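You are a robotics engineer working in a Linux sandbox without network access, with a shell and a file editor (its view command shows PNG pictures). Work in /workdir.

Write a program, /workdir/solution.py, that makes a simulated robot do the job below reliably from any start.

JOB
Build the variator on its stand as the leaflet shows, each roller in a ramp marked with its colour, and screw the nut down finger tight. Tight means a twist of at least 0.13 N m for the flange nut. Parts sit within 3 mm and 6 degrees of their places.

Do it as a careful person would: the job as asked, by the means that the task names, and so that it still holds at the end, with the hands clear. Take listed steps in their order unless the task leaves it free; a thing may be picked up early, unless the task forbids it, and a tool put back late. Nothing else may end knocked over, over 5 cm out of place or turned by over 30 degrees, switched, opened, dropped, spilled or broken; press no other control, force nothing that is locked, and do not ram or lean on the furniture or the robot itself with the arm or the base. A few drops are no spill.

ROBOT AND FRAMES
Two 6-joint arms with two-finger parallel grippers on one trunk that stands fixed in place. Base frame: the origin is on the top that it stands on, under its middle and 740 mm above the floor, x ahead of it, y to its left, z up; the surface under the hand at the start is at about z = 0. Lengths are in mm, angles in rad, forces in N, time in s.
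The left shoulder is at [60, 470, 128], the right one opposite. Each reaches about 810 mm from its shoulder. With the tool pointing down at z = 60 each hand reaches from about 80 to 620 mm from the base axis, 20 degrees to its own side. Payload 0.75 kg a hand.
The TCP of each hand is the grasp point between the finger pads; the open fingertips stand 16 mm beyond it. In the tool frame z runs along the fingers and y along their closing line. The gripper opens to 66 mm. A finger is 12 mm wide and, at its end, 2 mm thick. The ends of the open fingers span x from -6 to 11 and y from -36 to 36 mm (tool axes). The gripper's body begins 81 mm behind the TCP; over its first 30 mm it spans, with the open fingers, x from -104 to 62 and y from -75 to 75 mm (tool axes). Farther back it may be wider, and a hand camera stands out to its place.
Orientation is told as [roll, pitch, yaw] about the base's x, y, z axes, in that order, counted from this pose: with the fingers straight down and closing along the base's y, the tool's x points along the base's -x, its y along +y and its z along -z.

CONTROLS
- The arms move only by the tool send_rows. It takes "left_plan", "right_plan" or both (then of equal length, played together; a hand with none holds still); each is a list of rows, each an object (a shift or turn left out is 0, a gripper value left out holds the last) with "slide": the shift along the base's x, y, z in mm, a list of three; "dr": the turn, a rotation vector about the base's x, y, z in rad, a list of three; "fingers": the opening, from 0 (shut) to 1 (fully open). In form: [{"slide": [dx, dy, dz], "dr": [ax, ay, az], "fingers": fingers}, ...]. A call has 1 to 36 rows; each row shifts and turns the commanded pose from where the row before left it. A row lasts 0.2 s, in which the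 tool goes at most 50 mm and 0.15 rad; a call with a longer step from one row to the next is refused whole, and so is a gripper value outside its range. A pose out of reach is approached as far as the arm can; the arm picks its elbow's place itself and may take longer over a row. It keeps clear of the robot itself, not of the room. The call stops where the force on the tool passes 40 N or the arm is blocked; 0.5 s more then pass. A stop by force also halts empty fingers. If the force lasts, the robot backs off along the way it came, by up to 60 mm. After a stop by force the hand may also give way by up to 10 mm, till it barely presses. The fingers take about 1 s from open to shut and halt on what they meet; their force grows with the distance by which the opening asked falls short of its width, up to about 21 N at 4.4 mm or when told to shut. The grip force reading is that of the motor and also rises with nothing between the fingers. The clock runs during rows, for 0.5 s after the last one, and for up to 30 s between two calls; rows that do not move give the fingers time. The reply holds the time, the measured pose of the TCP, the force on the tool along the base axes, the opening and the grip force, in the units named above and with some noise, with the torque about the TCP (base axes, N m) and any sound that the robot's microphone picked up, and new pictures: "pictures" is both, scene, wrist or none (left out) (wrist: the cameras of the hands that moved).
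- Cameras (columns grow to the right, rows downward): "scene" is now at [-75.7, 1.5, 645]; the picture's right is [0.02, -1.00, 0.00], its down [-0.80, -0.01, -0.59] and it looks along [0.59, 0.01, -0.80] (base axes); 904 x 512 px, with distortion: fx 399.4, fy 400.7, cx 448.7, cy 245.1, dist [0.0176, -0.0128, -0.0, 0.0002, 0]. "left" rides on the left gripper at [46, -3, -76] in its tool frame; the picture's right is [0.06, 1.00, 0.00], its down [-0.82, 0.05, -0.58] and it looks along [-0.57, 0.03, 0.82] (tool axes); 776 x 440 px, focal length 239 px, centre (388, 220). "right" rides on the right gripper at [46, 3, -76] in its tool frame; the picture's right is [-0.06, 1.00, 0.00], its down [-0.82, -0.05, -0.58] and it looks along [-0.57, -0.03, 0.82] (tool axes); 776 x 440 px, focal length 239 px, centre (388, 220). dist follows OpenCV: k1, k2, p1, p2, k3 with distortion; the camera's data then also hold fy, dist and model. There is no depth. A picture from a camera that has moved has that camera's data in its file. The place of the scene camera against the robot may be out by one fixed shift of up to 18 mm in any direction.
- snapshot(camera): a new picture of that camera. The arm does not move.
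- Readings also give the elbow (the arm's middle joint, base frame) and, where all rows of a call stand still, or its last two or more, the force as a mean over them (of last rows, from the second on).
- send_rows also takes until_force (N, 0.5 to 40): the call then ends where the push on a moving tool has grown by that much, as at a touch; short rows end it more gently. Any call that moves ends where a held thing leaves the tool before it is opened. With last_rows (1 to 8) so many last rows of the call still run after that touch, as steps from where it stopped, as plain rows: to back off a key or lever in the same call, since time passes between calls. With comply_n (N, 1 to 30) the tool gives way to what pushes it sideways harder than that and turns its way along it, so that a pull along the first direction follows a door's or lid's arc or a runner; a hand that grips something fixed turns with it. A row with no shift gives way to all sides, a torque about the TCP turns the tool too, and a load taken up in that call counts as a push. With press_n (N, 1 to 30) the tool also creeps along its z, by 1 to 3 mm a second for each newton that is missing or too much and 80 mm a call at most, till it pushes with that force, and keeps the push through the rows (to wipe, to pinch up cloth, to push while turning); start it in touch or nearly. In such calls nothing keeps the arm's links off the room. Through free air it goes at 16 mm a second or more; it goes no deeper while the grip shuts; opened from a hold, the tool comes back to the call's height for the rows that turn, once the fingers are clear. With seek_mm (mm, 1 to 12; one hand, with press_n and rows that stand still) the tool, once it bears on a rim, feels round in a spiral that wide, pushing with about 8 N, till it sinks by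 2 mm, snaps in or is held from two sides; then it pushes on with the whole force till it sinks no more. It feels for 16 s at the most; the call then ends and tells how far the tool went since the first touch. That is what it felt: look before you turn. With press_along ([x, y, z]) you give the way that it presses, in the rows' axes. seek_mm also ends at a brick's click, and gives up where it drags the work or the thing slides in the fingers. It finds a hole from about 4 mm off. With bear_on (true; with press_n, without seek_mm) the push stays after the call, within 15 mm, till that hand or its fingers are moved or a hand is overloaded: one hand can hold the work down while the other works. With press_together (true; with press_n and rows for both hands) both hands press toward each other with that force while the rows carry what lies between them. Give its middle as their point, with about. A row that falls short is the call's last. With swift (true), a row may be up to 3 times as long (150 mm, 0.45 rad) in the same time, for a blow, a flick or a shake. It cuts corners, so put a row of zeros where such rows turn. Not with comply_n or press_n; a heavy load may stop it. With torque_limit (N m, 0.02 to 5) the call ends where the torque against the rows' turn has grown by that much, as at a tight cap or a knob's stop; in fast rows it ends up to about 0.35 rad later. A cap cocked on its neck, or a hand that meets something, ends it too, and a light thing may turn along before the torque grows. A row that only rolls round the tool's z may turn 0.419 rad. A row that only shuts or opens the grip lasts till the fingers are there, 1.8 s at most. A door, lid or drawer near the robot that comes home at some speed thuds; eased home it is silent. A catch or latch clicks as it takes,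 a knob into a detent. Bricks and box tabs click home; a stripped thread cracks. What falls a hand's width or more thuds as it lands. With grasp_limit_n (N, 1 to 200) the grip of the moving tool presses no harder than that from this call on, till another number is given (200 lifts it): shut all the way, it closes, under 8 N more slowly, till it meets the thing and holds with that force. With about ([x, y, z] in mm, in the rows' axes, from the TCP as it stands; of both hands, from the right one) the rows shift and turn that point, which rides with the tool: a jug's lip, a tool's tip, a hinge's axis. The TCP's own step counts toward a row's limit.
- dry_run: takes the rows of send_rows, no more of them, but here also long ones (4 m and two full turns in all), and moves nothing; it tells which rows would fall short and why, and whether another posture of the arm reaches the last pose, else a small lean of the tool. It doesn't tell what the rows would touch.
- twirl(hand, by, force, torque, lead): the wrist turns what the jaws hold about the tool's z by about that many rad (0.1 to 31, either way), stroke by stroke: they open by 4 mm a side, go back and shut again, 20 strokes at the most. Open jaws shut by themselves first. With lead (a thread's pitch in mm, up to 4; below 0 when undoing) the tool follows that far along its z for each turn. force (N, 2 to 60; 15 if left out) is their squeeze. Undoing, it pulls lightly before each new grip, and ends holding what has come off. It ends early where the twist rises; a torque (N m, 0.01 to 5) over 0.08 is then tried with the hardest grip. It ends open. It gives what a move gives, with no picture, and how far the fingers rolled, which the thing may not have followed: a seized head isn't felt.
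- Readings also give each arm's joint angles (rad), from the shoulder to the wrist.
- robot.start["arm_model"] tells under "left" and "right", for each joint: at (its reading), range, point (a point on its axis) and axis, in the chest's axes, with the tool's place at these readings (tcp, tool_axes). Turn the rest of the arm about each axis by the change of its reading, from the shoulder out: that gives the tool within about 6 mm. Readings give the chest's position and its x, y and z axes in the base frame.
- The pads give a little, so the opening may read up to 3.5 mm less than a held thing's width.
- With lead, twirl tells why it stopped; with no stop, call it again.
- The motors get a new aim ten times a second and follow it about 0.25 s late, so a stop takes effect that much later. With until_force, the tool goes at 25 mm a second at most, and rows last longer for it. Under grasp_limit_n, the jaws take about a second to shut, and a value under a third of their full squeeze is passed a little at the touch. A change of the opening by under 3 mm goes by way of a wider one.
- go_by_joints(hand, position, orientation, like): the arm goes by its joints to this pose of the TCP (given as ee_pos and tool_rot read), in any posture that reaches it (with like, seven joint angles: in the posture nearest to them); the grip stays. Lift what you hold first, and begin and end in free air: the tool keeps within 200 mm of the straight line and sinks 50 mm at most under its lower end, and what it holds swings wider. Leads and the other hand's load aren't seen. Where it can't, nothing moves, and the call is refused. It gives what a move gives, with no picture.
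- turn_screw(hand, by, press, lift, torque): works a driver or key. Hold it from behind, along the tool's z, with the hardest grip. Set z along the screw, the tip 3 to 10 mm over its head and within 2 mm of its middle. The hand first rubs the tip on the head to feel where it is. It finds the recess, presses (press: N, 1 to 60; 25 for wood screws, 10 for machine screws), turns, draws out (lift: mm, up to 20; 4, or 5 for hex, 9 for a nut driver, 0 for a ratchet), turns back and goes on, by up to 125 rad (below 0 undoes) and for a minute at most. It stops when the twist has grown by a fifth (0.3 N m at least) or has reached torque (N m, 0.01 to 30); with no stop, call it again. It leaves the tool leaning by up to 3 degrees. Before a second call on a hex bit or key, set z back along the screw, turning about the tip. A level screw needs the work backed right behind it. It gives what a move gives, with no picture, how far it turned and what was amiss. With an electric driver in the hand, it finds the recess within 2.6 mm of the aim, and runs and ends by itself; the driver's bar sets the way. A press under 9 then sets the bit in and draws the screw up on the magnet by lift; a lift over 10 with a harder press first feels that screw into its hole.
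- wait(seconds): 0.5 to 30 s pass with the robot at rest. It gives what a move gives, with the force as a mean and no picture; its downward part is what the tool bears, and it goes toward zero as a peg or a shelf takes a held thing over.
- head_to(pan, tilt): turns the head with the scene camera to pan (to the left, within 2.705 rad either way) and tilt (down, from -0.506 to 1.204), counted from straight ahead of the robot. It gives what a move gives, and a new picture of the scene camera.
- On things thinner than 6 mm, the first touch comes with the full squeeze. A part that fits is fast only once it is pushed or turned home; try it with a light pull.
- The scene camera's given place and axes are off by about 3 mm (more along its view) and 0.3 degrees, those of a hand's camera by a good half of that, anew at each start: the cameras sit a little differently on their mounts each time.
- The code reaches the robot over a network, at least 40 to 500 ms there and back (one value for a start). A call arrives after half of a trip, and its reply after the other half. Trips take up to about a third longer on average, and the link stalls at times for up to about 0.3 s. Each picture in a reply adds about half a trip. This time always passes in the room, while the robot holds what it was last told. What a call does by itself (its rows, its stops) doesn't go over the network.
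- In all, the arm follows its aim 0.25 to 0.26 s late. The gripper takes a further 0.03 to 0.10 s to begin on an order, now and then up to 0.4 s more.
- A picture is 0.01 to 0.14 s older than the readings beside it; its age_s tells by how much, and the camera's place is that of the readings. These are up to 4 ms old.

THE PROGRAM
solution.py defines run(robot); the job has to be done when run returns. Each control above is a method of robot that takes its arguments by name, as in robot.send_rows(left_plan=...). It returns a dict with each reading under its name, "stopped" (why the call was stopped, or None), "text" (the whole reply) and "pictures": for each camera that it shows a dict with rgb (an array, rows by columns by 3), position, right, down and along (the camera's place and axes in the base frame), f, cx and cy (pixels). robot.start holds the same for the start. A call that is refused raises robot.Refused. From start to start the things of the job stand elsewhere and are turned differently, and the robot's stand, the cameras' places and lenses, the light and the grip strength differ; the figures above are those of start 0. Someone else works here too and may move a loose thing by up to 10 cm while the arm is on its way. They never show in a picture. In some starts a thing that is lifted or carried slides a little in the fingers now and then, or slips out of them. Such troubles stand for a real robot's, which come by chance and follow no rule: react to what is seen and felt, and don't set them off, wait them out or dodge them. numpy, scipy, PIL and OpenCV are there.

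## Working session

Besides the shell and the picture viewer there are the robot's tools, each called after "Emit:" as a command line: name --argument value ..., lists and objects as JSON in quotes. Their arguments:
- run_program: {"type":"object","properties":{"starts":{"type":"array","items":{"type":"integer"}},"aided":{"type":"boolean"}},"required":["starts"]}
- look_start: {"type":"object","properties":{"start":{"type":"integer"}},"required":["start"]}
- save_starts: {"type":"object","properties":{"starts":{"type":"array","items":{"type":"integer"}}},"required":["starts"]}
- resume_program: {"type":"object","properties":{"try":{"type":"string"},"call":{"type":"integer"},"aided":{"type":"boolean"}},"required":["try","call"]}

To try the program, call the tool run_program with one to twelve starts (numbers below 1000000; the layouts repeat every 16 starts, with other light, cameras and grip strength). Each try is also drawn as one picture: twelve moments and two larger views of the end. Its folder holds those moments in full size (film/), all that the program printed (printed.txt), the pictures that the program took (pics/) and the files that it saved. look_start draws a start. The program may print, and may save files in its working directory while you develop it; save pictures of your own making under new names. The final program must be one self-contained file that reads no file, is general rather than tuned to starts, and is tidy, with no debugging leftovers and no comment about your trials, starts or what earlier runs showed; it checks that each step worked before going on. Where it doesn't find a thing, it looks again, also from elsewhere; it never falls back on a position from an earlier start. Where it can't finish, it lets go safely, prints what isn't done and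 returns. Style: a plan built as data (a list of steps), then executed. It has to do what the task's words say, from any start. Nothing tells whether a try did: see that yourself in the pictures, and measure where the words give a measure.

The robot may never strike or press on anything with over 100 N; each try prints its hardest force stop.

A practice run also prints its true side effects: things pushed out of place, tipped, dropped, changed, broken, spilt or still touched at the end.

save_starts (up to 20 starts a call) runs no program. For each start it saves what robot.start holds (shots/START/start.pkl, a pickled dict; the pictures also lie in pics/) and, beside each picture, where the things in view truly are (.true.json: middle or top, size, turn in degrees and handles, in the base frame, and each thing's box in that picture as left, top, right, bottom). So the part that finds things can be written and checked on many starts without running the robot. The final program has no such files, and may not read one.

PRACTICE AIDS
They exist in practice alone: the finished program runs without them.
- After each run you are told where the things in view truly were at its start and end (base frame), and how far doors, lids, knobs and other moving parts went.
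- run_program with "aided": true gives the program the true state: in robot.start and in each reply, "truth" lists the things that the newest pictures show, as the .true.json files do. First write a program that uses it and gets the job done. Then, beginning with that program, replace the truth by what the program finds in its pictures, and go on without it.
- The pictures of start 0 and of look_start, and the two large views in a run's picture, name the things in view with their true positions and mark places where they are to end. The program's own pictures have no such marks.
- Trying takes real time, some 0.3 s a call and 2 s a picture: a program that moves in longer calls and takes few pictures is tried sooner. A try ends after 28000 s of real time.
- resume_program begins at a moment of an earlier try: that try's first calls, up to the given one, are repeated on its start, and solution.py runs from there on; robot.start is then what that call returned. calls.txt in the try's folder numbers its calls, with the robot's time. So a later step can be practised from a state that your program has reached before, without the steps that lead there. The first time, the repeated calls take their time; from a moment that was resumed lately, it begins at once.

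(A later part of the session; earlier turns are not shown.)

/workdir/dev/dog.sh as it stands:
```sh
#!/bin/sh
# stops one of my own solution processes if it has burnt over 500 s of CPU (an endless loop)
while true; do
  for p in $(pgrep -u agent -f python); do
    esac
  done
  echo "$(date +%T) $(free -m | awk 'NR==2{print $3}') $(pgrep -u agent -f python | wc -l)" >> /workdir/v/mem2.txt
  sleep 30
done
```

```bash
cd /workdir; ps aux | grep dog.sh | head; wc -l src/*.py dev/hooks.py; cat dev/build.sh; cat dev/hooks.py
```

```text
agent     5707  0.0  0.0   4320  2676 ?        S    01:37   0:00 grep dog.sh
  106 src/1_base.py
  227 src/2_vision.py
  220 src/3_shapes.py
  237 src/4_arm.py
  210 src/5_bench.py
  156 src/6_grips.py
  221 src/7_cell.py
  359 src/8_job.py
  101 dev/hooks.py
 1837 total
#!/bin/sh
cd /workdir; cat src/*.py dev/hooks.py "$@" > solution.py; python -c "import solution" && wc -l solution.py; rm -rf __pycache__


# ======== development harness (not part of the final program)
import signal, pickle, traceback, glob, os, sys, time, functools
np.set_printoptions(precision=1,suppress=True,linewidth=200)
cv2.setNumThreads(1)
REPLAY=None
class Recorder:
    def __init__(s,robot):
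        s.r=robot; s.Refused=getattr(robot,'Refused',KeyError); s.log=[]; s.t=0; s.old=[]; s.truth=[]
        if REPLAY:
            st,log=pickle.load(open(glob.glob('/workdir/runs/'+REPLAY[0]+'*')[0]+'/rec.pkl','rb')); s.st=st; s.start=s.unpack(st); s.old=log[:REPLAY[1]]
        else: s.start=robot.start; s.st=s.pack(s.start,'start')
    def pack(s,r,tag):
        r=dict(r); out={}
        for k,p in (r.get('pictures') or {}).items():
            f=os.path.abspath(f'rec/{tag}_{k}.png'); os.makedirs('rec',exist_ok=True); cv2.imwrite(f,p['rgb'][...,::-1],[cv2.IMWRITE_PNG_COMPRESSION,1]); out[k]={**p,'rgb':f}
        r['pictures']=out; return r
    def unpack(s,r):
        r=dict(r); r['pictures']={k:{**p,'rgb':cv2.imread(p['rgb'])[...,::-1].copy()} for k,p in r['pictures'].items()}; return r
    def __getattr__(s,name):
        def f(**a):
            n=len(s.log); signal.setitimer(signal.ITIMER_PROF,90)
            if s.t>1500: raise SystemError('too long')
            if n<len(s.old):
                assert s.old[n][0]==name,(n,name,s.old[n][0]); s.log.append(s.old[n]); r=s.unpack(s.old[n][2])
                if n+1==len(s.old): print('---- live')
            else:
                r=getattr(s.r,name)(**a); s.log.append((name,a,s.pack(r,n+1)))
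                if n%10==0: s.dump()
            s.t=r.get('t',s.t); s.last=r
            if r.get('truth'): s.truth=r['truth']
            if r.get('stopped'): say('STOPPED',r['stopped'])
            if r.get('sound'): say('SOUND',r['sound'])
            return r
        return f
    def dump(s): pickle.dump((s.st,s.log),open('rec.pkl','wb'))
REC=None; DEPTH=[0]; FITS=[]
def say(*a): print('%4d %3d'%(REC.t,len(REC.log)),'  '*DEPTH[0],*a,flush=True)
def show(x):
    if isinstance(x,Kind): return x.name
    if isinstance(x,Arm): return x.side
    if isinstance(x,Fit): return 'fit%s sh%.2f n%d'%(show(x.pose),x.share,x.count)
    if isinstance(x,Pose): return '%s<t%.0f y%.0f>'%(x.p,min(x.tilt,np.pi-x.tilt)/DEG,(yaw_of(x) if x.tilt>2 else x.yaw if x.tilt<1.2 else heading(x.axis))/DEG)
    if isinstance(x,View) or callable(x): return ''
    if isinstance(x,(tuple,list)): return '('+' '.join(map(show,x))+')'
    if isinstance(x,float): return '%.2f'%x
    return str(x)
def traced(cls,name,after=None,quiet=False):
    f=getattr(cls,name)
    @functools.wraps(f)
    def g(self,*a,**k):
        if not quiet: say(name,*map(show,a))
        DEPTH[0]+=1
        try: r=f(self,*a,**k)
        except Failed as e: say('FAILED',e); raise
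        finally: DEPTH[0]-=1
        if quiet or r is not None or after: say(name,'->',show(r) if r is not None else '',after(self,*a) if after else '')
        return r
    setattr(cls,name,g); return g
def watched(name):
    f=globals()[name]
    def g(view,what,*a,**k):
        g0=getattr(watched,'inside',0); watched.inside=g0+1
        try: r=f(view,what,*a,**k)
        finally: watched.inside=g0
        if not g0 and view.rgb.shape[0]==440 and not (callable(what) and 'fingertips' in what.__qualname__ and r.share>.8):
            sh=what.shape if isinstance(what,Kind) else what; nm=what.name if isinstance(what,Kind) else next((k.name for k in ROLLERS if k.shape is sh),sh.__name__)
            pic=next(p['pictures'] for _,_,p in REC.log[::-1] if any(k!='scene' for k in p['pictures'])); pic=next(v for k,v in pic.items() if k!='scene')
            FITS.append((len(REC.log),nm,pic,tuple(view.camera),cv2.imencode('.png',(view.clear*255).astype(np.uint8))[1],tuple(r.pose),r.share))
            g1=a[0] if name!='best_fit' else a[0][0]
            say('#%d'%(len(FITS)-1),nm,show(r),'d',r.pose.p-(g1.p if isinstance(g1,Pose) else g1))
        return r
    globals()[name]=g
def truth(name): return [(t['centre'],t.get('yaw'),t.get('tilt')) for t in REC.truth if name in t['name']]
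def instrument():
    global PLAN
    for n in('fit_shape','best_fit','search'): watched(n)
    for n in('inspect','pick','set_down','put_aside','feel_in'): traced(Builder,n)
    traced(Builder,'survey',lambda s,*a:' '.join(k[:3]+k[-2:]+':'+''.join('%d,%d;'%(p[0],p[1]) for p in v[:4]) for k,v in s.bench.spots.items()))
    traced(Builder,'lower',lambda s,seat:'gap %.1f %s'%(s.gap(seat),truth(s.right.hold.kind.name.split()[-1]) if s.right.hold.kind not in ROLLERS else ''))
    traced(Builder,'grip_nut',lambda s:'w %.1f %s'%(s.right.width,truth('nut')),True)
    traced(Planner,'transfer',quiet=True)
    traced(Arm,'calibrate',lambda s,c:'%s %s'%(s.errors[:6]/DEG,s.errors[6:12]),True)
    traced(Arm,'set_fingers',lambda s,o:'%s w %.1f'%(round(o),s.width),True)
    traced(Arm,'roll',lambda s,*a:'q %.2f lag %.3f twist %.2f z %.1f'%(s.q[5],s.order[5]-s.q[5],s.twist,s.pose.p[2]),True)
    new={}
    for st in PLAN:
        for f in(st.action,st.check):
            if f.__name__ not in new: new[f.__name__]=traced(Builder,f.__name__)
    PLAN=[st._replace(action=new[st.action.__name__],check=new[st.check.__name__]) for st in PLAN]
run0=run
def run(robot):
    global REC
    REC=Recorder(robot); out=sys.stdout; sys.stdout=open('out.txt','w'); t0=time.process_time()
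    def hang(*a): raise SystemError('hang')
    signal.signal(signal.SIGPROF,hang); signal.setitimer(signal.ITIMER_PROF,90)
    try: instrument(); run0(REC)
    except Exception: traceback.print_exc(file=sys.stdout)
    signal.setitimer(signal.ITIMER_PROF,0); import resource; print('cpu %.0f mem %d'%(time.process_time()-t0,resource.getrusage(0).ru_maxrss//1000))
    sys.stdout.close(); sys.stdout=out; REC.dump(); pickle.dump(FITS,open('fits.pkl','wb'))
```

```bash
cd /workdir; cat src/1_base.py src/2_vision.py
```

```text
"""Builds the variator on its stand: sleeve, pulley, red and green rollers, ramp plate, flange nut.

The scene camera gives the rough places of the parts. The hand cameras then fit edge models of
the parts and of the stand, and every grip and every fit is steered by those pictures. The right
hand assembles; the left one passes over what lies beyond the right one's reach.
Lengths are in mm and angles in rad; z = 0 is the table.
"""
from collections import namedtuple
from copy import copy
from itertools import islice, product

import cv2
import numpy as np
from scipy.ndimage import median_filter
from scipy.optimize import least_squares
from scipy.spatial.transform import Rotation

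X, Y, Z = np.eye(3)
TOOL_DOWN = np.diag([-1.0, 1.0, -1.0])
DEG = np.pi / 180


class Failed(Exception):
    """A step could not be done."""


# ---------------------------------------------------------------- geometry

def turn(vector):
    return Rotation.from_rotvec(vector).as_matrix()


def turn_vector(matrix):
    return Rotation.from_matrix(matrix).as_rotvec()


def unit(v):
    return v / np.maximum(np.linalg.norm(v, axis=-1, keepdims=True), 1e-12)


def norm(v):
    return float(np.linalg.norm(v))


def wrap(angle, period=2 * np.pi):
    return (angle + period / 2) % period - period / 2


def heading(v):
    return float(np.arctan2(v[1], v[0]))


def toward(angle):
    return np.array([np.cos(angle), np.sin(angle), 0.0])


def flat(v):
    return np.array([v[0], v[1], 0.0])


def swing(a, b):
    """The least turn that takes direction a to direction b."""
    axis = np.cross(a, b)
    if norm(axis) < 1e-9:
        axis = np.cross(a, X if abs(a[0]) < 0.9 else Y)
    return turn(unit(axis) * np.arctan2(norm(np.cross(a, b)), a @ b))


class Pose(namedtuple("Pose", "p R")):
    """A position and a rotation matrix; a @ b chains two of them."""

    def __matmul__(self, other):
        return Pose(self.p + self.R @ other.p, self.R @ other.R)

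    def inverse(self):
        return Pose(-self.R.T @ self.p, self.R.T)

    def points(self, local):
        return np.asarray(local) @ self.R.T + self.p

    def shifted(self, by):
        return Pose(self.p + by, self.R)

    def at_height(self, z):
        return Pose(flat(self.p) + z * Z, self.R)

    @property
    def axis(self):
        return self.R[:, 2]

    @property
    def tilt(self):
        return float(np.arccos(np.clip(self.R[2, 2], -1, 1)))

    @property
    def yaw(self):
        return float(np.arctan2(self.R[1, 0] - self.R[0, 1], self.R[0, 0] + self.R[1, 1]))


def upright(p, yaw=0.0):
    return Pose(np.array(p, float), turn(yaw * Z))


def tool_turn(yaw, lean=0.0):
    """The tool pointing down; a lean over 0 swings the fingertips away from the hand camera."""
    return turn(yaw * Z) @ turn(-lean * Y) @ TOOL_DOWN


# ---------------------------------------------------------------- pictures and edge fitting

# Colour steps from the inside of an edge to its outside; ANY takes a step of any kind.
ANY = np.zeros(3)
LIGHT = unit(np.array([1.0, 1.0, 1.0]))
DARK = -LIGHT
BLUE = unit(np.array([-1.0, 0.0, 1.0]))
RED = unit(np.array([1.0, -1.6, 0.5]))
GREEN = unit(np.array([-1.0, 1.0, 0.0]))
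BRASS = unit(np.array([0.4, 0.6, -1.0]))

# Corners of a finger's gripping face in the tool frame, y counted outward from that face.
FINGER = np.array([[8.9, 0.1, 17.2], [-1.2, -0.1, 16.5], [-11.8, 3.0, -11.5], [11.5, 17.3, -5.7]])
FINGERTIP = np.array([3.8, 0.0, 16.5])

# Samples of a thing's edges: points, tangents, outward directions and colour steps.
Edges = namedtuple("Edges", "points along out tone")
# A fitted pose, with the share of its edges that were found and the number that were in view.
Fit = namedtuple("Fit", "pose share count")


class View:
    """A picture with its camera; the camera's z looks ahead and its x to the picture's right."""

    def __init__(self, picture, camera=None):
        self.rgb = np.asarray(picture["rgb"], np.float32)
        self.camera = camera or camera_of(picture)
        self.focal = np.array([picture["f"], picture.get("fy", picture["f"])], float)
        self.centre = np.array([picture["cx"], picture["cy"]], float) - 0.5
        self.dist = np.array(picture.get("dist", np.zeros(5)), float)
        self.clear = np.ones(self.rgb.shape[:2], np.float32)

    def project(self, points):
        local = (points - self.camera.p) @ self.camera.R
        xy = local[..., :2] / np.maximum(local[..., 2:], 1.0)
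        if self.dist.any():
            k1, k2, p1, p2, k3 = self.dist
            x, y = xy[..., 0], xy[..., 1]
            r2 = np.minimum(x * x + y * y, 3.0)
            gain = 1 + r2 * (k1 + r2 * (k2 + r2 * k3))
            xy = np.stack([x * gain + 2 * p1 * x * y + p2 * (r2 + 2 * x * x),
                           y * gain + 2 * p2 * x * y + p1 * (r2 + 2 * y * y)], -1)
        return xy * self.focal + self.centre

    def along_sight(self, point, z):
        """The point at this height that lies behind the same pixel."""
        return self.camera.p + (point - self.camera.p) * (z - self.camera.p[2]) / (point[2] - self.camera.p[2])

    def hue(self, points):
        """How much redder than green the picture is at these points."""
        colours = sample(self.rgb, self.project(points))
        return (colours[..., 0] - colours[..., 1]) / (colours[..., 0] + colours[..., 1] + 10)

    def sees(self, pixels):
        return sample(self.clear, pixels) > 0.99

    def hide(self, points, margin=2):
        """Masks the picture of the convex body around these points."""
        hull = cv2.convexHull(np.clip(self.project(points), -4000, 4000).round().astype(np.int32))
        cv2.fillConvexPoly(self.clear, hull, 0)
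        cv2.polylines(self.clear, [hull], True, 0, 2 * margin + 1)

    def hide_fingers(self, tool, width):
        for side in (-1, 1):
            tip, heel, back, edge = FINGER
            body = np.array([tip, heel, heel + 3 * (back - heel), tip + 3 * (edge - tip),
                             tip + [0.5, 2.5, 0], [16, 70, -45], [0, 0, -45]])
            self.hide(tool.points(body * [1, side, 1] + side * width / 2 * Y))


def camera_of(picture):
    axes = np.array([picture["right"], picture["down"], picture["along"]], float).T
    return Pose(np.array(picture["position"], float), turn(turn_vector(axes)))


def sample(image, pixels):
    """The image at these pixels, interpolated; zero outside it."""
    rows = np.asarray(pixels, np.float32).reshape(-1, 2)
    padded = np.concatenate([rows, np.zeros((-len(rows) % 512, 2), np.float32)]).reshape(-1, 512, 2)
    values = cv2.remap(image, padded, None, cv2.INTER_LINEAR).reshape((-1,) + image.shape[2:])
    return values[:len(rows)].reshape(np.shape(pixels)[:-1] + image.shape[2:])


def edges(points, along, out, tone):
    points = np.atleast_2d(points)
    return Edges(points, *(np.broadcast_to(v, points.shape) for v in (along, out, tone)))


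def join(parts):
    return Edges(*(np.concatenate(column) for column in zip(*parts)))


def keep(part, wanted):
    return Edges(*(column[wanted] for column in part))


def line(a, b, out, tone, count, inset=0.1):
    a, b = np.array(a, float), np.array(b, float)
    return edges(a + np.linspace(inset, 1 - inset, count)[:, None] * (b - a), unit(b - a), out, tone)


def ring(radius, z, tone, count, outward=1, span=(0, 360)):
    angle = np.interp(np.arange(count) + 0.5, [0, count], span) * DEG
    radial = np.c_[np.cos(angle), np.sin(angle), np.zeros(count)]
    return edges(radius * radial + z * Z, np.cross(Z, radial), outward * radial, tone)


def turned(part, angle):
    R = turn(angle * Z)
    return Edges(part.points @ R.T, part.along @ R.T, part.out @ R.T, part.tone)


def near_side(part, eye, near=True):
    """Those samples of a ring that lie on the side of its cylinder which the eye sees."""
    facing = np.sum((eye - part.points) * unit(part.points * [1, 1, 0]), 1) > 0
    return keep(part, facing == near)


def cylinder(radius, top):
    return np.concatenate([ring(radius, z, ANY, 16).points for z in (0, top)])


def flanks(radius, z0, z1, eye, tone, count):
    """The two outlines of a cylinder's side."""
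    half = np.arccos(min(radius / max(norm(eye[:2]), 1e-6), 1.0))
    normals = [toward(heading(eye) + side * half) for side in (-1, 1)]
    both = join([line(radius * n + z0 * Z, radius * n + z1 * Z, n, tone, count) for n in normals])
    return keep(both, np.full(2 * count, half > 0.3))


def unhidden(part, eye, radius, z0, z1):
    """Those samples which a cylinder about the z axis does not hide from the eye."""
    rise = eye[2] - part.points[:, 2:]
    ends = np.clip((np.array([z0, z1]) - part.points[:, 2:]) / np.where(abs(rise) < 1e-6, 1e-6, rise), 0, 1)
    run = eye[:2] - part.points[:, :2]
    closest = -np.sum(part.points[:, :2] * run, 1) / np.maximum(np.sum(run * run, 1), 1e-9)
    t = np.clip(closest, ends.min(1), ends.max(1))
    inside = np.linalg.norm(part.points[:, :2] + t[:, None] * run, axis=1) < radius
    return keep(part, ~inside | (ends[:, 0] == ends[:, 1]))


def outline(view, shape, pose):
    """A shape's edges as this view would show them, with their pixels and outward normals."""
    part = shape(pose.inverse().points(view.camera.p))
    pixels = view.project(pose.points(part.points))
    along = view.project(pose.points(part.points + 0.1 * part.along)) - pixels
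    out = view.project(pose.points(part.points + 0.1 * part.out)) - pixels
    normals = unit(along[:, ::-1] * [1, -1])
    normals *= np.where(np.sum(normals * out, 1, keepdims=True) < 0, -1, 1)
    return part, pixels, normals


def step_strength(change, tone):
    """How much of the wanted colour step there is in these changes of colour."""
    signed = np.maximum(-np.sum(change * tone, -1), 0)
    return np.where(np.any(tone != 0, -1), signed, np.linalg.norm(change, axis=-1))


def find_edges(view, pixels, normals, tone, reach):
    """For each sample: how far along its normal the likeliest edge lies, and its strength."""
    offsets = np.arange(-reach - 1, reach + 1.01, 0.5)
    across = pixels[:, None] + normals[:, None] * offsets[:, None]
    sideways = (normals[:, ::-1] * [1, -1])[:, None]
    colours = sum(sample(view.rgb, across + k * sideways) for k in (-1, 0, 1)) / 3
    strength = step_strength(colours[:, 2:] - colours[:, :-2], tone[:, None])
    offsets, across = offsets[2:-2], across[:, 2:-2]
    before, middle, after = strength[:, :-2], strength[:, 1:-1], strength[:, 2:]
    crest = (middle >= before) & (middle > after) & view.sees(across)
    merit = crest * np.sqrt(middle) * np.exp(-0.5 * (offsets / reach) ** 2)
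    best = (np.arange(len(pixels)), merit.argmax(1))
    bend = np.minimum(before[best] - 2 * middle[best] + after[best], -1e-6)
    shift = offsets[best[1]] + np.clip(0.25 * (before[best] - after[best]) / bend, -0.5, 0.5)
    return shift, middle[best] * crest[best]


def fit_shape(view, shape, guess, slack, reaches=(6, 4, 3, 2, 2), prior=None):
    """Fits a shape's edges to the picture. slack: how far it may lie from the prior, along and
    about x, y and z."""
    pose, prior = guess, prior or guess
    stiffness = 1 / np.array(slack, float)
    for reach in reaches:
        part, pixels, normals = outline(view, shape, pose)
        seen = view.sees(pixels)
        if seen.sum() < 8:
            return Fit(guess, 0.0, 0)
        part, pixels, normals = keep(part, seen), pixels[seen], normals[seen]
        shift, strength = find_edges(view, pixels, normals, part.tone, reach)
        found = pixels + normals * shift[:, None]
        trust = np.clip((strength - 3) / 12, 0, 1)
        for scale in np.array([0.5, 0.3, 0.2, 0.2]) * reach:
            points = pose.points(part.points)
            pixels = view.project(points)
            miss = np.sum((found - pixels) * normals, 1)
            slope = np.stack([np.sum((view.project(points + 0.01 * a) - pixels) * normals, 1) / 0.01
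                              for a in (X, Y, Z)], 1)
            slope = np.c_[slope, np.cross(points - pose.p, slope)]
            weight = trust / (1 + (miss / scale) ** 2) ** 2
            off = np.r_[prior.p - pose.p, turn_vector(prior.R @ pose.R.T)]
            step = np.linalg.solve(slope.T @ (slope * weight[:, None]) + np.diag(stiffness ** 2),
                                   slope.T @ (weight * miss) + stiffness ** 2 * off)
            pose = Pose(pose.p + step[:3], turn(step[3:]) @ pose.R)
    return Fit(pose, float(np.mean((abs(miss) < 0.8) & (strength > 5))), len(miss))


def scan(view, shape, poses, shifts, blur=1.2):
    """How well the shape's edges meet the picture's at each pose (rows) and shift (columns)."""
    smooth = cv2.GaussianBlur(view.rgb, (0, 0), blur)
    du, dv = (cv2.Sobel(smooth, cv2.CV_32F, dx, 1 - dx, ksize=1) / 2 for dx in (1, 0))
    size = np.sqrt(np.sum(du * du + dv * dv, 2, keepdims=True)) + 4.0
    du, dv = du / size * view.clear[..., None], dv / size * view.clear[..., None]
    scores = []
    for pose in poses:
        part, _, normals = outline(view, shape, pose)
        pixels = view.project(pose.points(part.points) + shifts[:, None])
        change = sample(du, pixels) * normals[:, :1] + sample(dv, pixels) * normals[:, 1:]
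        seen = sample(view.clear, pixels).sum(1)
        scores.append(step_strength(change, part.tone).sum(1) / np.maximum(seen, 0.6 * len(normals)))
    return np.array(scores)


def disc(radius, step):
    """Level shifts on a grid, out to this radius."""
    ticks = np.arange(-np.floor(radius / step), radius / step + 0.01) * step
    grid = np.stack(np.meshgrid(ticks, ticks, [0.0]), -1).reshape(-1, 3)
    return grid[np.linalg.norm(grid, axis=1) <= radius]
```

```bash
cd /workdir; cat src/3_shapes.py src/4_arm.py
```

```text
# ---------------------------------------------------------------- the things, as edge models
# Each takes the eye's place in the thing's own frame, whose origin is the middle of its foot.

BOARD = np.array([130.0, 330.0, 10.0])             # half depth, half width, top
LEAFLET_RISE = unit(np.array([0.5, 0.0, 1.0]))
BASE = np.array([50.0, 65.0, 13.4])                # the same of the stand's base
SHAFT_TOP = 78.0
WALL_TOP = 17.1                                    # of the ramps' walls, over the pulley's foot


def board(eye):
    sides = []
    for normal, half, span in ((X, 130, 330), (-X, 130, 330), (Y, 330, 130), (-Y, 330, 130)):
        middle, across = half * normal + BOARD[2] * Z, span * np.cross(Z, normal)
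        sides.append(line(middle - across, middle + across, normal, -BLUE, span // 6, 0.02))
    return join(sides)


def leaflet(eye):
    sides = [line(s * 210 * Y, s * 210 * Y + 200 * LEAFLET_RISE, s * Y, LIGHT, 15) for s in (-1, 1)]
    return join(sides + [line(-210 * Y, 210 * Y, -X, LIGHT, 40, 0.03)])


def stand_base(eye):
    sides = []
    for normal, half, span in ((X, 50, 65), (-X, 50, 65), (Y, 65, 50), (-Y, 65, 50)):
        middle = half * normal + (1.1 if eye @ normal > half else 13.4) * Z
        across = span * np.cross(Z, normal)
        sides.append(line(middle - across, middle + across, normal, BLUE, 24, 0.05))
    return join(sides)


def shaft_end(eye):
    return join([flanks(5.95, 67, 75, eye, ANY, 5), near_side(ring(5.4, 76.7, ANY, 24), eye, False)])


def bare_stand(eye):
    low = join([stand_base(eye), ring(21.3, 22.6, -BLUE, 40), ring(13.1, 22.6, LIGHT, 24, -1)])
    return join([unhidden(low, eye, 8.5, 13, 78), flanks(7.3, 33, 61, eye, ANY, 10), shaft_end(eye)])


def sleeved_stand(eye):
    low = unhidden(join([stand_base(eye), ring(21.3, 22.6, -BLUE, 40)]), eye, 13, 13, 55)
    return join([unhidden(low, eye, 8.5, 13, 78), shaft_end(eye)])


def sleeve(eye):
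    steep = abs(eye[2] - 19) > norm(eye[:2])
    parts = [flanks(12, 2, 36, eye, ANY, 6 if steep else 16)]
    for end, side in ((0, -1), (38, 1)):
        facing = side * (eye[2] - end) > 0
        if facing or not steep:
            parts.append(near_side(ring(12, end - 1.1 * side, LIGHT if steep else ANY, 32), eye))
        if facing:
            parts += [ring(10.6, end, ANY, 32), ring(7.35, end - 1.2 * side, LIGHT if steep else ANY, 24, -1)]
    return join(parts)


def pulley_sixth(tone):
    """One ramp, along x: the edges on the rim, and those down in the dish."""
    rim = [ring(radius, 27, step, count, outward, span)
           for radius, outward in ((54.55, 1), (52.2, -1))
           for step, count, span in ((tone, 4, (-6.3, 6.3)), (ANY, 6, (10, 50)))]
    dish = [line([x, -5.85, z], [x, 5.85, z], out, tone, 4, 0.15) for x, z, out in ((39.05, 9.5, -X), (49.85, 12.1, X))]
    for side in (-1, 1):
        end = toward(side * 7.9 * DEG)
        rim.append(line(52.2 * end + 27 * Z, 54.55 * end + 27 * Z, side * Y, tone, 2, 0.35))
        dish.append(line([39.05, side * 5.85, 9.5], [49.85, side * 5.85, 12.1], side * Y, tone, 4, 0.15))
        dish += [line([22, side * y, WALL_TOP], [48, side * y, WALL_TOP], out * side * Y, LIGHT, 5)
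                 for y, out in ((8.85, -1), (10.55, 1))]
    return join(rim), join(dish)


PULLEY_RIM, PULLEY_DISH = (join([turned(pulley_sixth((RED, GREEN)[k % 2])[level], k * 60 * DEG) for k in range(6)])
                           for level in (0, 1))


def pulley_rim(eye):
    return join([PULLEY_RIM, unhidden(ring(57, 2.95, ANY, 48), eye, 55.3, 4, 27)])


def pulley(eye):
    dish = unhidden(PULLEY_DISH, eye, 16.5, 11, 28)
    at_rim = dish.points + (27 - dish.points[:, 2:]) / (eye[2] - dish.points[:, 2:]) * (eye - dish.points)
    return join([pulley_rim(eye), keep(dish, np.linalg.norm(at_rim[:, :2], axis=1) < 51.5),
                 ring(15.9, 28, LIGHT, 24), ring(13.8, 28, BRASS, 24)])


def roller(tone):
    def shape(eye):
        parts = [flanks(8.65, 0, 13.3, eye, tone, 8)]
        for end, side in ((0, -1), (13.3, 1)):
            averted = side * (eye[2] - end) < 0
            rim = near_side(ring(8.65, end, tone, 28), eye, averted)
            parts.append(rim._replace(out=rim.out * 0.01 + side * Z) if averted else rim)
        return join(parts)
    return shape


def plate(eye):
    parts = [ring(7.57, 20.5, LIGHT, 24, -1), near_side(ring(13.77, 20.5, LIGHT, 32), eye)]
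    for angle in np.array([30, 150, 270]) * DEG:
        local = turn(-angle * Z) @ eye
        slide = [ring(50.6, 1, BRASS, 20, 1, (12, 108)), line([42.9, -2.8, 7.25], [42.9, 2.8, 7.25], X, ANY, 2, 0.3)]
        if local[0] > 39.2:
            slide.append(line([39.2, -6.9, 7.25], [39.2, 6.9, 7.25], -X, -BRASS, 6))
        for side in (-1, 1):
            y, slot = side * 6.9, side * 2.8
            flank = ([39.2, y, 7.25], [47.3, y, 7.25]) if side * local[1] < 6.9 else ([39.2, y, 5.1], [49.3, y, 1.5])
            slide += [line(*flank, side * Y, -BRASS, 5),
                      line([42.9, slot, 7.25], [50.35, slot, 7.25], -side * Y, ANY, 3, 0.25),
                      line([50.35, slot, 7.25], [50.35, y, 7.25], X, ANY, 2, 0.3)]
        parts.append(turned(join(slide), angle))
    return join(parts)


def covered_pulley(eye):
    """The ramp plate, with the pulley's rim under it."""
    down = (PULLEY.seat - PLATE.seat) * Z
    rim = pulley_rim(eye - down)
    return join([plate(eye), rim._replace(points=rim.points + down)])


def nut(eye):
    flats = [turned(line([8.5, -4.9, 11.6], [8.5, 4.9, 11.6], X, ANY, 5, 0.2), k * 60 * DEG) for k in range(6)]
    return join(flats + [ring(5.5, 11.6, LIGHT, 20, -1), unhidden(ring(12, 1.6, ANY, 32), eye, 9.9, 3, 11.6)])


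def fingertips(width):
    def shape(eye):
        parts = []
        for side in (-1, 1):
            tip, heel, back, edge = FINGER * [1, side, 1] + side * width / 2 * Y
            parts += [line(tip, heel, -side * Y, DARK, 8, 0.2),
                      line(heel, heel + 0.6 * (back - heel), -side * Y, DARK, 16, 0.07),
                      line(tip, tip + 0.55 * (edge - tip), X + Z, DARK, 16)]
        return join(parts)
    return shape


# ---------------------------------------------------------------- the parts

# A way of lying on the bench: the tilt, the height of the middle, and the headings and spins that
# look different, all angles in degrees.
Rest = namedtuple("Rest", "tilt lift headings spins")

# body: the radius, top and bore of the cylinders that enclose it. width: between the fingers.
# grip: the height on its axis at which it is held, pad: that point's x in the tool frame, and depth:
# how far the fingertips go beyond it. seat: the height of its foot on the stand, and entries: how far
# above the seat it meets something that it has to slip over.
class Kind(namedtuple("Kind", "name shape body width grip pad depth seat entries rests")):
    @property
    def radius(self):
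        return max(radius for radius, _, _ in self.body)

    @property
    def height(self):
        return max(top for _, top, _ in self.body)


SLEEVE = Kind("sleeve", sleeve, [(12, 38, 0)], 24, 28, 3.4, 6, 16.5, [61.5],
              [Rest(0, 19, [0], [0]), Rest(90, 12, range(0, 180, 12), [0])])
PULLEY = Kind("pulley", pulley, [(57, WALL_TOP, 0), (57, 27, 51), (16, 28, 0)], 31.8, 24, 3.4, 4.5, 24.2, [54],
              [Rest(0, 14, [0], range(0, 120, 8))])
PLATE = Kind("ramp plate", plate, [(51, 7.3, 0), (14, 20.5, 0)], 27.5, 17.4, 3.4, 3.5, 43.6, [28.5, 11],
             [Rest(0, 10.2, [0], range(0, 120, 8))])
NUT = Kind("flange nut", nut, [(12, 3, 0), (9.8, 11.6, 0)], 17, 7.6, 1.0, 3.0, 65.4, [5.3],
           [Rest(0, 5.8, [0], [0, 20, 40]), Rest(35, 8, range(0, 360, 30), [0, 30])])
ROLLERS = RED_ROLLER, GREEN_ROLLER = [
    Kind(name, roller(tone), [(8.65, 13.3, 0)], 13.3, 6.65, 3.4, 1.5, None, [7],
         [Rest(90, 8.65, range(0, 180, 15), [0]), Rest(0, 6.65, [0], [0])])
    for name, tone in (("red roller", RED), ("green roller", GREEN))]


def middle_of(kind, pose):
    return pose.points(kind.height / 2 * Z)


def stands(pose):
    return abs(pose.axis[2]) > 0.6


def end_for_end(kind, pose):
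    return pose @ Pose(kind.height * Z, turn(np.pi * X))


def slack_of(kind, pose, shift):
    """How far a fit may stray from this pose: a small part that lies flat is taken to stay so."""
    askew = abs(wrap(pose.tilt, np.pi / 2)) > 0.2
    lean = 0.2 if askew else 0.1 if kind.radius > 20 else 0.03
    return [shift, shift, 3, lean, lean, 0.2]


def best_fit(view, shape, poses, radius, slack, tries=3):
    """Scans these poses over level shifts up to the radius, and fits the likeliest ones."""
    pixel = norm(poses[0].p - view.camera.p) / view.focal[0]
    step = max(1.3 * pixel, radius / 16)
    shifts = disc(radius, step)
    scores = scan(view, shape, poses, shifts, 0.8 * step / pixel)
    reach = int(2 + 2 * step / pixel)
    fits = []
    for _ in range(tries):
        i, j = np.unravel_index(scores.argmax(), scores.shape)
        fits.append(fit_shape(view, shape, poses[i].shifted(shifts[j]), slack, (reach, reach, 3, 2, 2)))
        scores[i, np.linalg.norm(shifts - shifts[j], axis=1) < 3 * step] = 0
    return max(fits, key=lambda fit: fit.share)


def search(view, kind, spot, radius, floors):
    """The best fit of a part that lies in any of its ways near the line of sight to this spot."""
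    fits = []
    for rest in kind.rests:
        turns = [turn(a * DEG * Z) @ turn(rest.tilt * DEG * Y) @ turn(b * DEG * Z)
                 for a in rest.headings for b in rest.spins]
        poses = [Pose(view.along_sight(spot, floor + rest.lift) - R[:, 2] * kind.height / 2, R)
                 for floor in floors for R in turns]
        fits.append(best_fit(view, kind.shape, poses, radius, slack_of(kind, poses[0], 8)))
    return max(fits, key=lambda fit: fit.share)


# ---------------------------------------------------------------- the arms

FULL_OPENING = 66.0
REACH = 580.0                                                  # shoulder to wrist, elbow still bent
SHOULDER = np.eye(6)[1]
PLAY = np.array([2.0, 8.0, 6.5, 1.3, 3.5, 1.8]) * 1e-3         # friction holds the joints back by this
PLAY_PER_MM, SAG_PER_MM = 22e-6, 55e-6                         # the shoulder's, for each mm of lever

# What a hand holds: the kind of part, its pose in the tool frame, and the opening that it takes.
Hold = namedtuple("Hold", "kind pose width")


class Arm:
    """One arm. Its poses are true ones: the readings corrected by what its camera has measured."""

    def __init__(self, cell, side):
        start = cell.robot.start
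        model = start["arm_model"][side]
        chest = Pose(np.array(start["chest position"]), np.array(start["chest axes"]).T)
        self.cell, self.side = cell, side
        self.used = [i for i, axis in enumerate(model["axis"]) if any(axis)]
        self.rest = np.array(model["at"])[self.used]
        self.limits = np.array(model["range"])[self.used]
        self.pivots = chest.points(np.array(model["point"])[self.used])
        self.axes = unit(np.array(model["axis"])[self.used] @ chest.R.T)
        self.tool = chest @ Pose(np.array(model["tcp"]), turn(turn_vector(np.array(model["tool_axes"]).T)))
        self.shoulder = self.pivots[1]
        self.hand_length = norm(self.tool.p - self.pivots[4])
        self.errors = np.zeros(15)
        self.sightings = []
        self.sense, self.offset = np.zeros(6), np.zeros(6)
        self.hold = None
        self.read(start)
        self.order = self.q.copy()
        tool = self.chain(self.q)[0]
        if norm(turn_vector(tool.R @ TOOL_DOWN)) < 0.1:         # it was told to point straight down
            self.order = self.solve(Pose(tool.p, TOOL_DOWN), self.q)
        self.mount = tool.inverse() @ camera_of(start["pictures"][side])

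    # -- kinematics

    def chain(self, q):
        """The tool's pose at these joint angles, and its Jacobian."""
        link, axes, pivots = Pose(np.zeros(3), np.eye(3)), [], []
        turns = turn(self.axes * (q - self.rest)[:, None])
        for axis, pivot, R in zip(self.axes, self.pivots, turns):
            axes.append(link.R @ axis)
            pivots.append(link.points(pivot))
            link = link @ Pose(pivot - R @ pivot, R)
        tool = link @ self.tool
        return tool, np.r_[np.cross(axes, tool.p - np.array(pivots)).T, np.array(axes).T]

    def solve(self, pose, q):
        """The joint angles near q that give this pose, or None."""
        for _ in range(40):
            tool, jacobian = self.chain(q)
            miss = np.r_[pose.p - tool.p, turn_vector(pose.R @ tool.R.T)]
            step = np.linalg.lstsq(jacobian, miss, rcond=1e-7)[0]
            q = q + step * min(1.0, 0.3 / max(abs(step).max(), 1e-12))
            if abs(step).max() < 1e-6:
                return q
        return None

    def true_pose(self, q, errors=None):
        """errors: six joint offsets, the base's shift, and the tool's shift and turn."""
        e = self.errors if errors is None else errors
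        return (self.chain(q + e[:6])[0] @ Pose(e[9:12], turn(e[12:]))).shifted(e[6:9])

    def joints_for(self, pose, seed=None):
        """The readings at which the tool truly has this pose; None if it is out of reach."""
        e = self.errors
        plain = pose.shifted(-e[6:9]) @ Pose(e[9:12], turn(e[12:])).inverse()
        wrist = plain.p - self.hand_length * plain.axis - self.shoulder
        if norm(wrist) > REACH + 14:
            return None
        if seed is None:
            bearing = heading(wrist) * self.axes[0, 2]
            roll = wrap(heading(wrist) - heading(plain.R[:, 1]) + np.pi / 2) * (self.axes[5] @ self.tool.axis)
            seed = np.array([bearing, 0.2, 1.3, 0.0, 1.5, roll])
        q = self.solve(plain, seed + e[:6])
        if q is None:
            return None
        q = q - e[:6]
        inside = np.all((q > self.limits[:, 0] + 0.03) & (q < self.limits[:, 1] - 0.03))
        return q if inside else None

    def stretch(self, pose):
        """How far from the shoulder the wrist is with the tool at this pose."""
        return norm(pose.p - self.errors[6:9] - self.hand_length * pose.axis - self.shoulder)

    def reaches(self, *poses):
        """Whether the arm takes these poses with room to spare in its joints."""
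        if not all(220 < self.stretch(pose) < REACH for pose in poses):
            return False
        low, high = self.limits.T
        return all(q is not None and q[4] > 0.35 and np.all((q > low + 0.1) & (q < high - 0.1))
                   for q in map(self.joints_for, poses))

    def within_reach(self, pose):
        """The pose, drawn in toward the shoulder as far as need be."""
        for by in range(0, 200, 5):
            drawn = pose.shifted(-by * toward(self.bearing(pose.p)))
            if self.stretch(drawn) <= REACH:
                return drawn
        raise Failed(f"the {self.side} hand cannot reach {pose.p.round()}")

    def bearing(self, point):
        return heading(point - self.shoulder)

    def read(self, reply):
        angles = Rotation.from_euler("xyz", reply[self.side + "_tool_rot"])
        told = Pose(np.array(reply[self.side + "_ee_pos"], float), angles.as_matrix() @ TOOL_DOWN)
        rough = np.array(reply[self.side + "_joint angles"])[self.used]
        exact = self.solve(told, rough)
        self.q = exact if exact is not None and abs(exact - rough).max() < 0.02 else rough
        self.width = reply[self.side + "_width"]
        self.twist = abs(np.dot(reply[self.side + "_wrist_torque"], told.axis))
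        self.picture = reply["pictures"].get(self.side) if reply.get("pictures") else None

    @property
    def pose(self):
        return self.true_pose(self.q)

    def calibrate(self, camera):
        """Learns the arm's errors from one more true pose of its camera."""
        self.sightings.append((self.q.copy(), camera))
        spread = np.r_[np.array([1, 0.5, 0.7, 3, 3, 4]) * DEG, [12, 12, 3], [1, 1, 1], np.full(3, 0.2 * DEG)]

        def misses(errors):
            found = [(self.true_pose(q, errors), seen @ self.mount.inverse()) for q, seen in self.sightings]
            return np.concatenate([errors / spread] + [
                np.r_[(a.p - b.p) / 0.4, turn_vector(a.R @ b.R.T) / (0.12 * DEG)] for a, b in found])

        self.errors = least_squares(misses, self.errors, x_scale=spread).x

    # -- moving

    def track(self, goals, pace):
        """Joint angles along straight lines through the goals, a row apart."""
        track = [self.q]
        for goal in goals:
            first, begin = track[-1], self.true_pose(track[-1])
            last = self.joints_for(goal)
            if last is None:
                raise Failed(f"the {self.side} hand cannot reach {goal.p.round()}")
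            turning = max(norm(turn_vector(goal.R @ begin.R.T)), abs(last - first)[3:].max())
            rows = int(np.ceil(max(norm(goal.p - begin.p) / pace, turning / 0.12, 1)))
            for t in np.arange(1, rows) / rows:
                between = first + t * (last - first)
                wanted = Pose(begin.p + t * (goal.p - begin.p), self.true_pose(between).R)
                straight = self.joints_for(wanted, between)
                track.append(between if straight is None else straight)
            track.append(last)
        return np.array(track)

    def play_rows(self, rows, order, look=False, **limits):
        """Plays rows that lead to this joint order, and tells why they were stopped, if they were."""
        self.order = order
        for first in range(0, len(rows), 36):
            pictures = "wrist" if look and first + 36 >= len(rows) else "none"
            reply = self.cell.call("send_rows", pictures=pictures, **{self.side + "_plan": rows[first:first + 36]}, **limits)
            stopped = reply["stopped"] or ("out of reach" if "out of reach" in reply["text"] else None)
            if stopped:
                self.order, self.offset = self.q.copy(), np.zeros(6)
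                break
        if self.hold and self.width < self.hold.width - 5:
            lost, self.hold = self.hold, None
            self.cell.bench.expect(lost.kind, middle_of(lost.kind, self.pose @ lost.pose))
            raise Failed(f"the {lost.kind.name} slipped out of the {self.side} hand")
        return stopped

    def send(self, orders, opening=None, look=False):
        """Plays these joint orders as rows."""
        rows, poses = [], [self.chain(q)[0] for q in [self.order] + list(orders)]
        for a, b in zip(poses, poses[1:]):
            slide, dr = b.p - a.p, turn_vector(b.R @ a.R.T)
            parts = int(max(norm(slide) / 49, norm(dr) / 0.147)) + 1
            rows += [{"slide": (slide / parts).tolist(), "dr": (dr / parts).tolist()} for _ in range(parts)]
        if opening is not None:
            rows[0]["fingers"] = opening / FULL_OPENING
        stopped = self.play_rows(rows, orders[-1], look)
        if stopped:
            raise Failed(f"the {self.side} hand was stopped: {stopped}")

    def roll(self, by, step, look=False, **limits):
        """Turns the last joint alone, and tells whether a limit stopped it."""
        count = int(np.ceil(abs(by) / step))
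        row = {"dr": (self.chain(self.order)[0].axis * by / count).tolist()}
        self.sense[5] = np.sign(by)
        return bool(self.play_rows([row] * count, self.order + by * np.eye(6)[5], look, **limits))

    def order_for(self, q):
        """The order that brings the joints to q against the arm's weight and their friction."""
        lever = norm(flat(self.chain(q)[0].p - self.shoulder)) * SHOULDER
        return q + self.offset - SAG_PER_MM * lever + self.sense * (PLAY + PLAY_PER_MM * lever)

    def move(self, *goals, pace=35.0, opening=None, look=False, free=True):
        """Goes through these poses. Where a free move, which touches nothing, falls short, the
        orders that follow make up for it."""
        track = self.track(goals, pace)
        steps = np.diff(track, axis=0) * (np.ptp(track, axis=0) > 6e-4)
        orders = []
        for q, step in zip(track, np.r_[steps[:1], steps]):
            self.sense = np.where(step == 0, self.sense, np.sign(step))
            orders.append(self.order_for(q))
        overstretched = self.stretch(self.pose) > REACH + 10
        self.send(orders[overstretched:] + orders[-1:], opening, look)
        if free:
            self.offset += 0.7 * np.clip(track[-1] - self.q, -0.02, 0.02)

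    def settle(self, goal, within=0.6):
        """Goes to a pose and corrects until the readings agree with it."""
        for _ in range(6):
            miss = goal.p - self.pose.p
            if norm(miss * [1, 1, 0.5]) < within and norm(turn_vector(goal.R @ self.pose.R.T)) < within * DEG:
                break
            self.move(goal, pace=12.0)

    def relax(self):
        """Stops pushing against whatever the hand touches."""
        self.sense = np.zeros(6)
        self.send([self.order_for(self.q)])

    def set_fingers(self, opening):
        self.hold = None
        self.play_rows([{"fingers": opening / FULL_OPENING}], self.order)

    def look(self, tool=None):
        """The hand camera's view, in the frame in which the tool has this pose."""
        if self.picture is None:
            self.picture = self.cell.robot.snapshot(camera=self.side)["pictures"][self.side]
        tool = tool or self.pose
        view = View(self.picture, tool @ self.mount)
        view.hide_fingers(tool, self.width)
        return view
```

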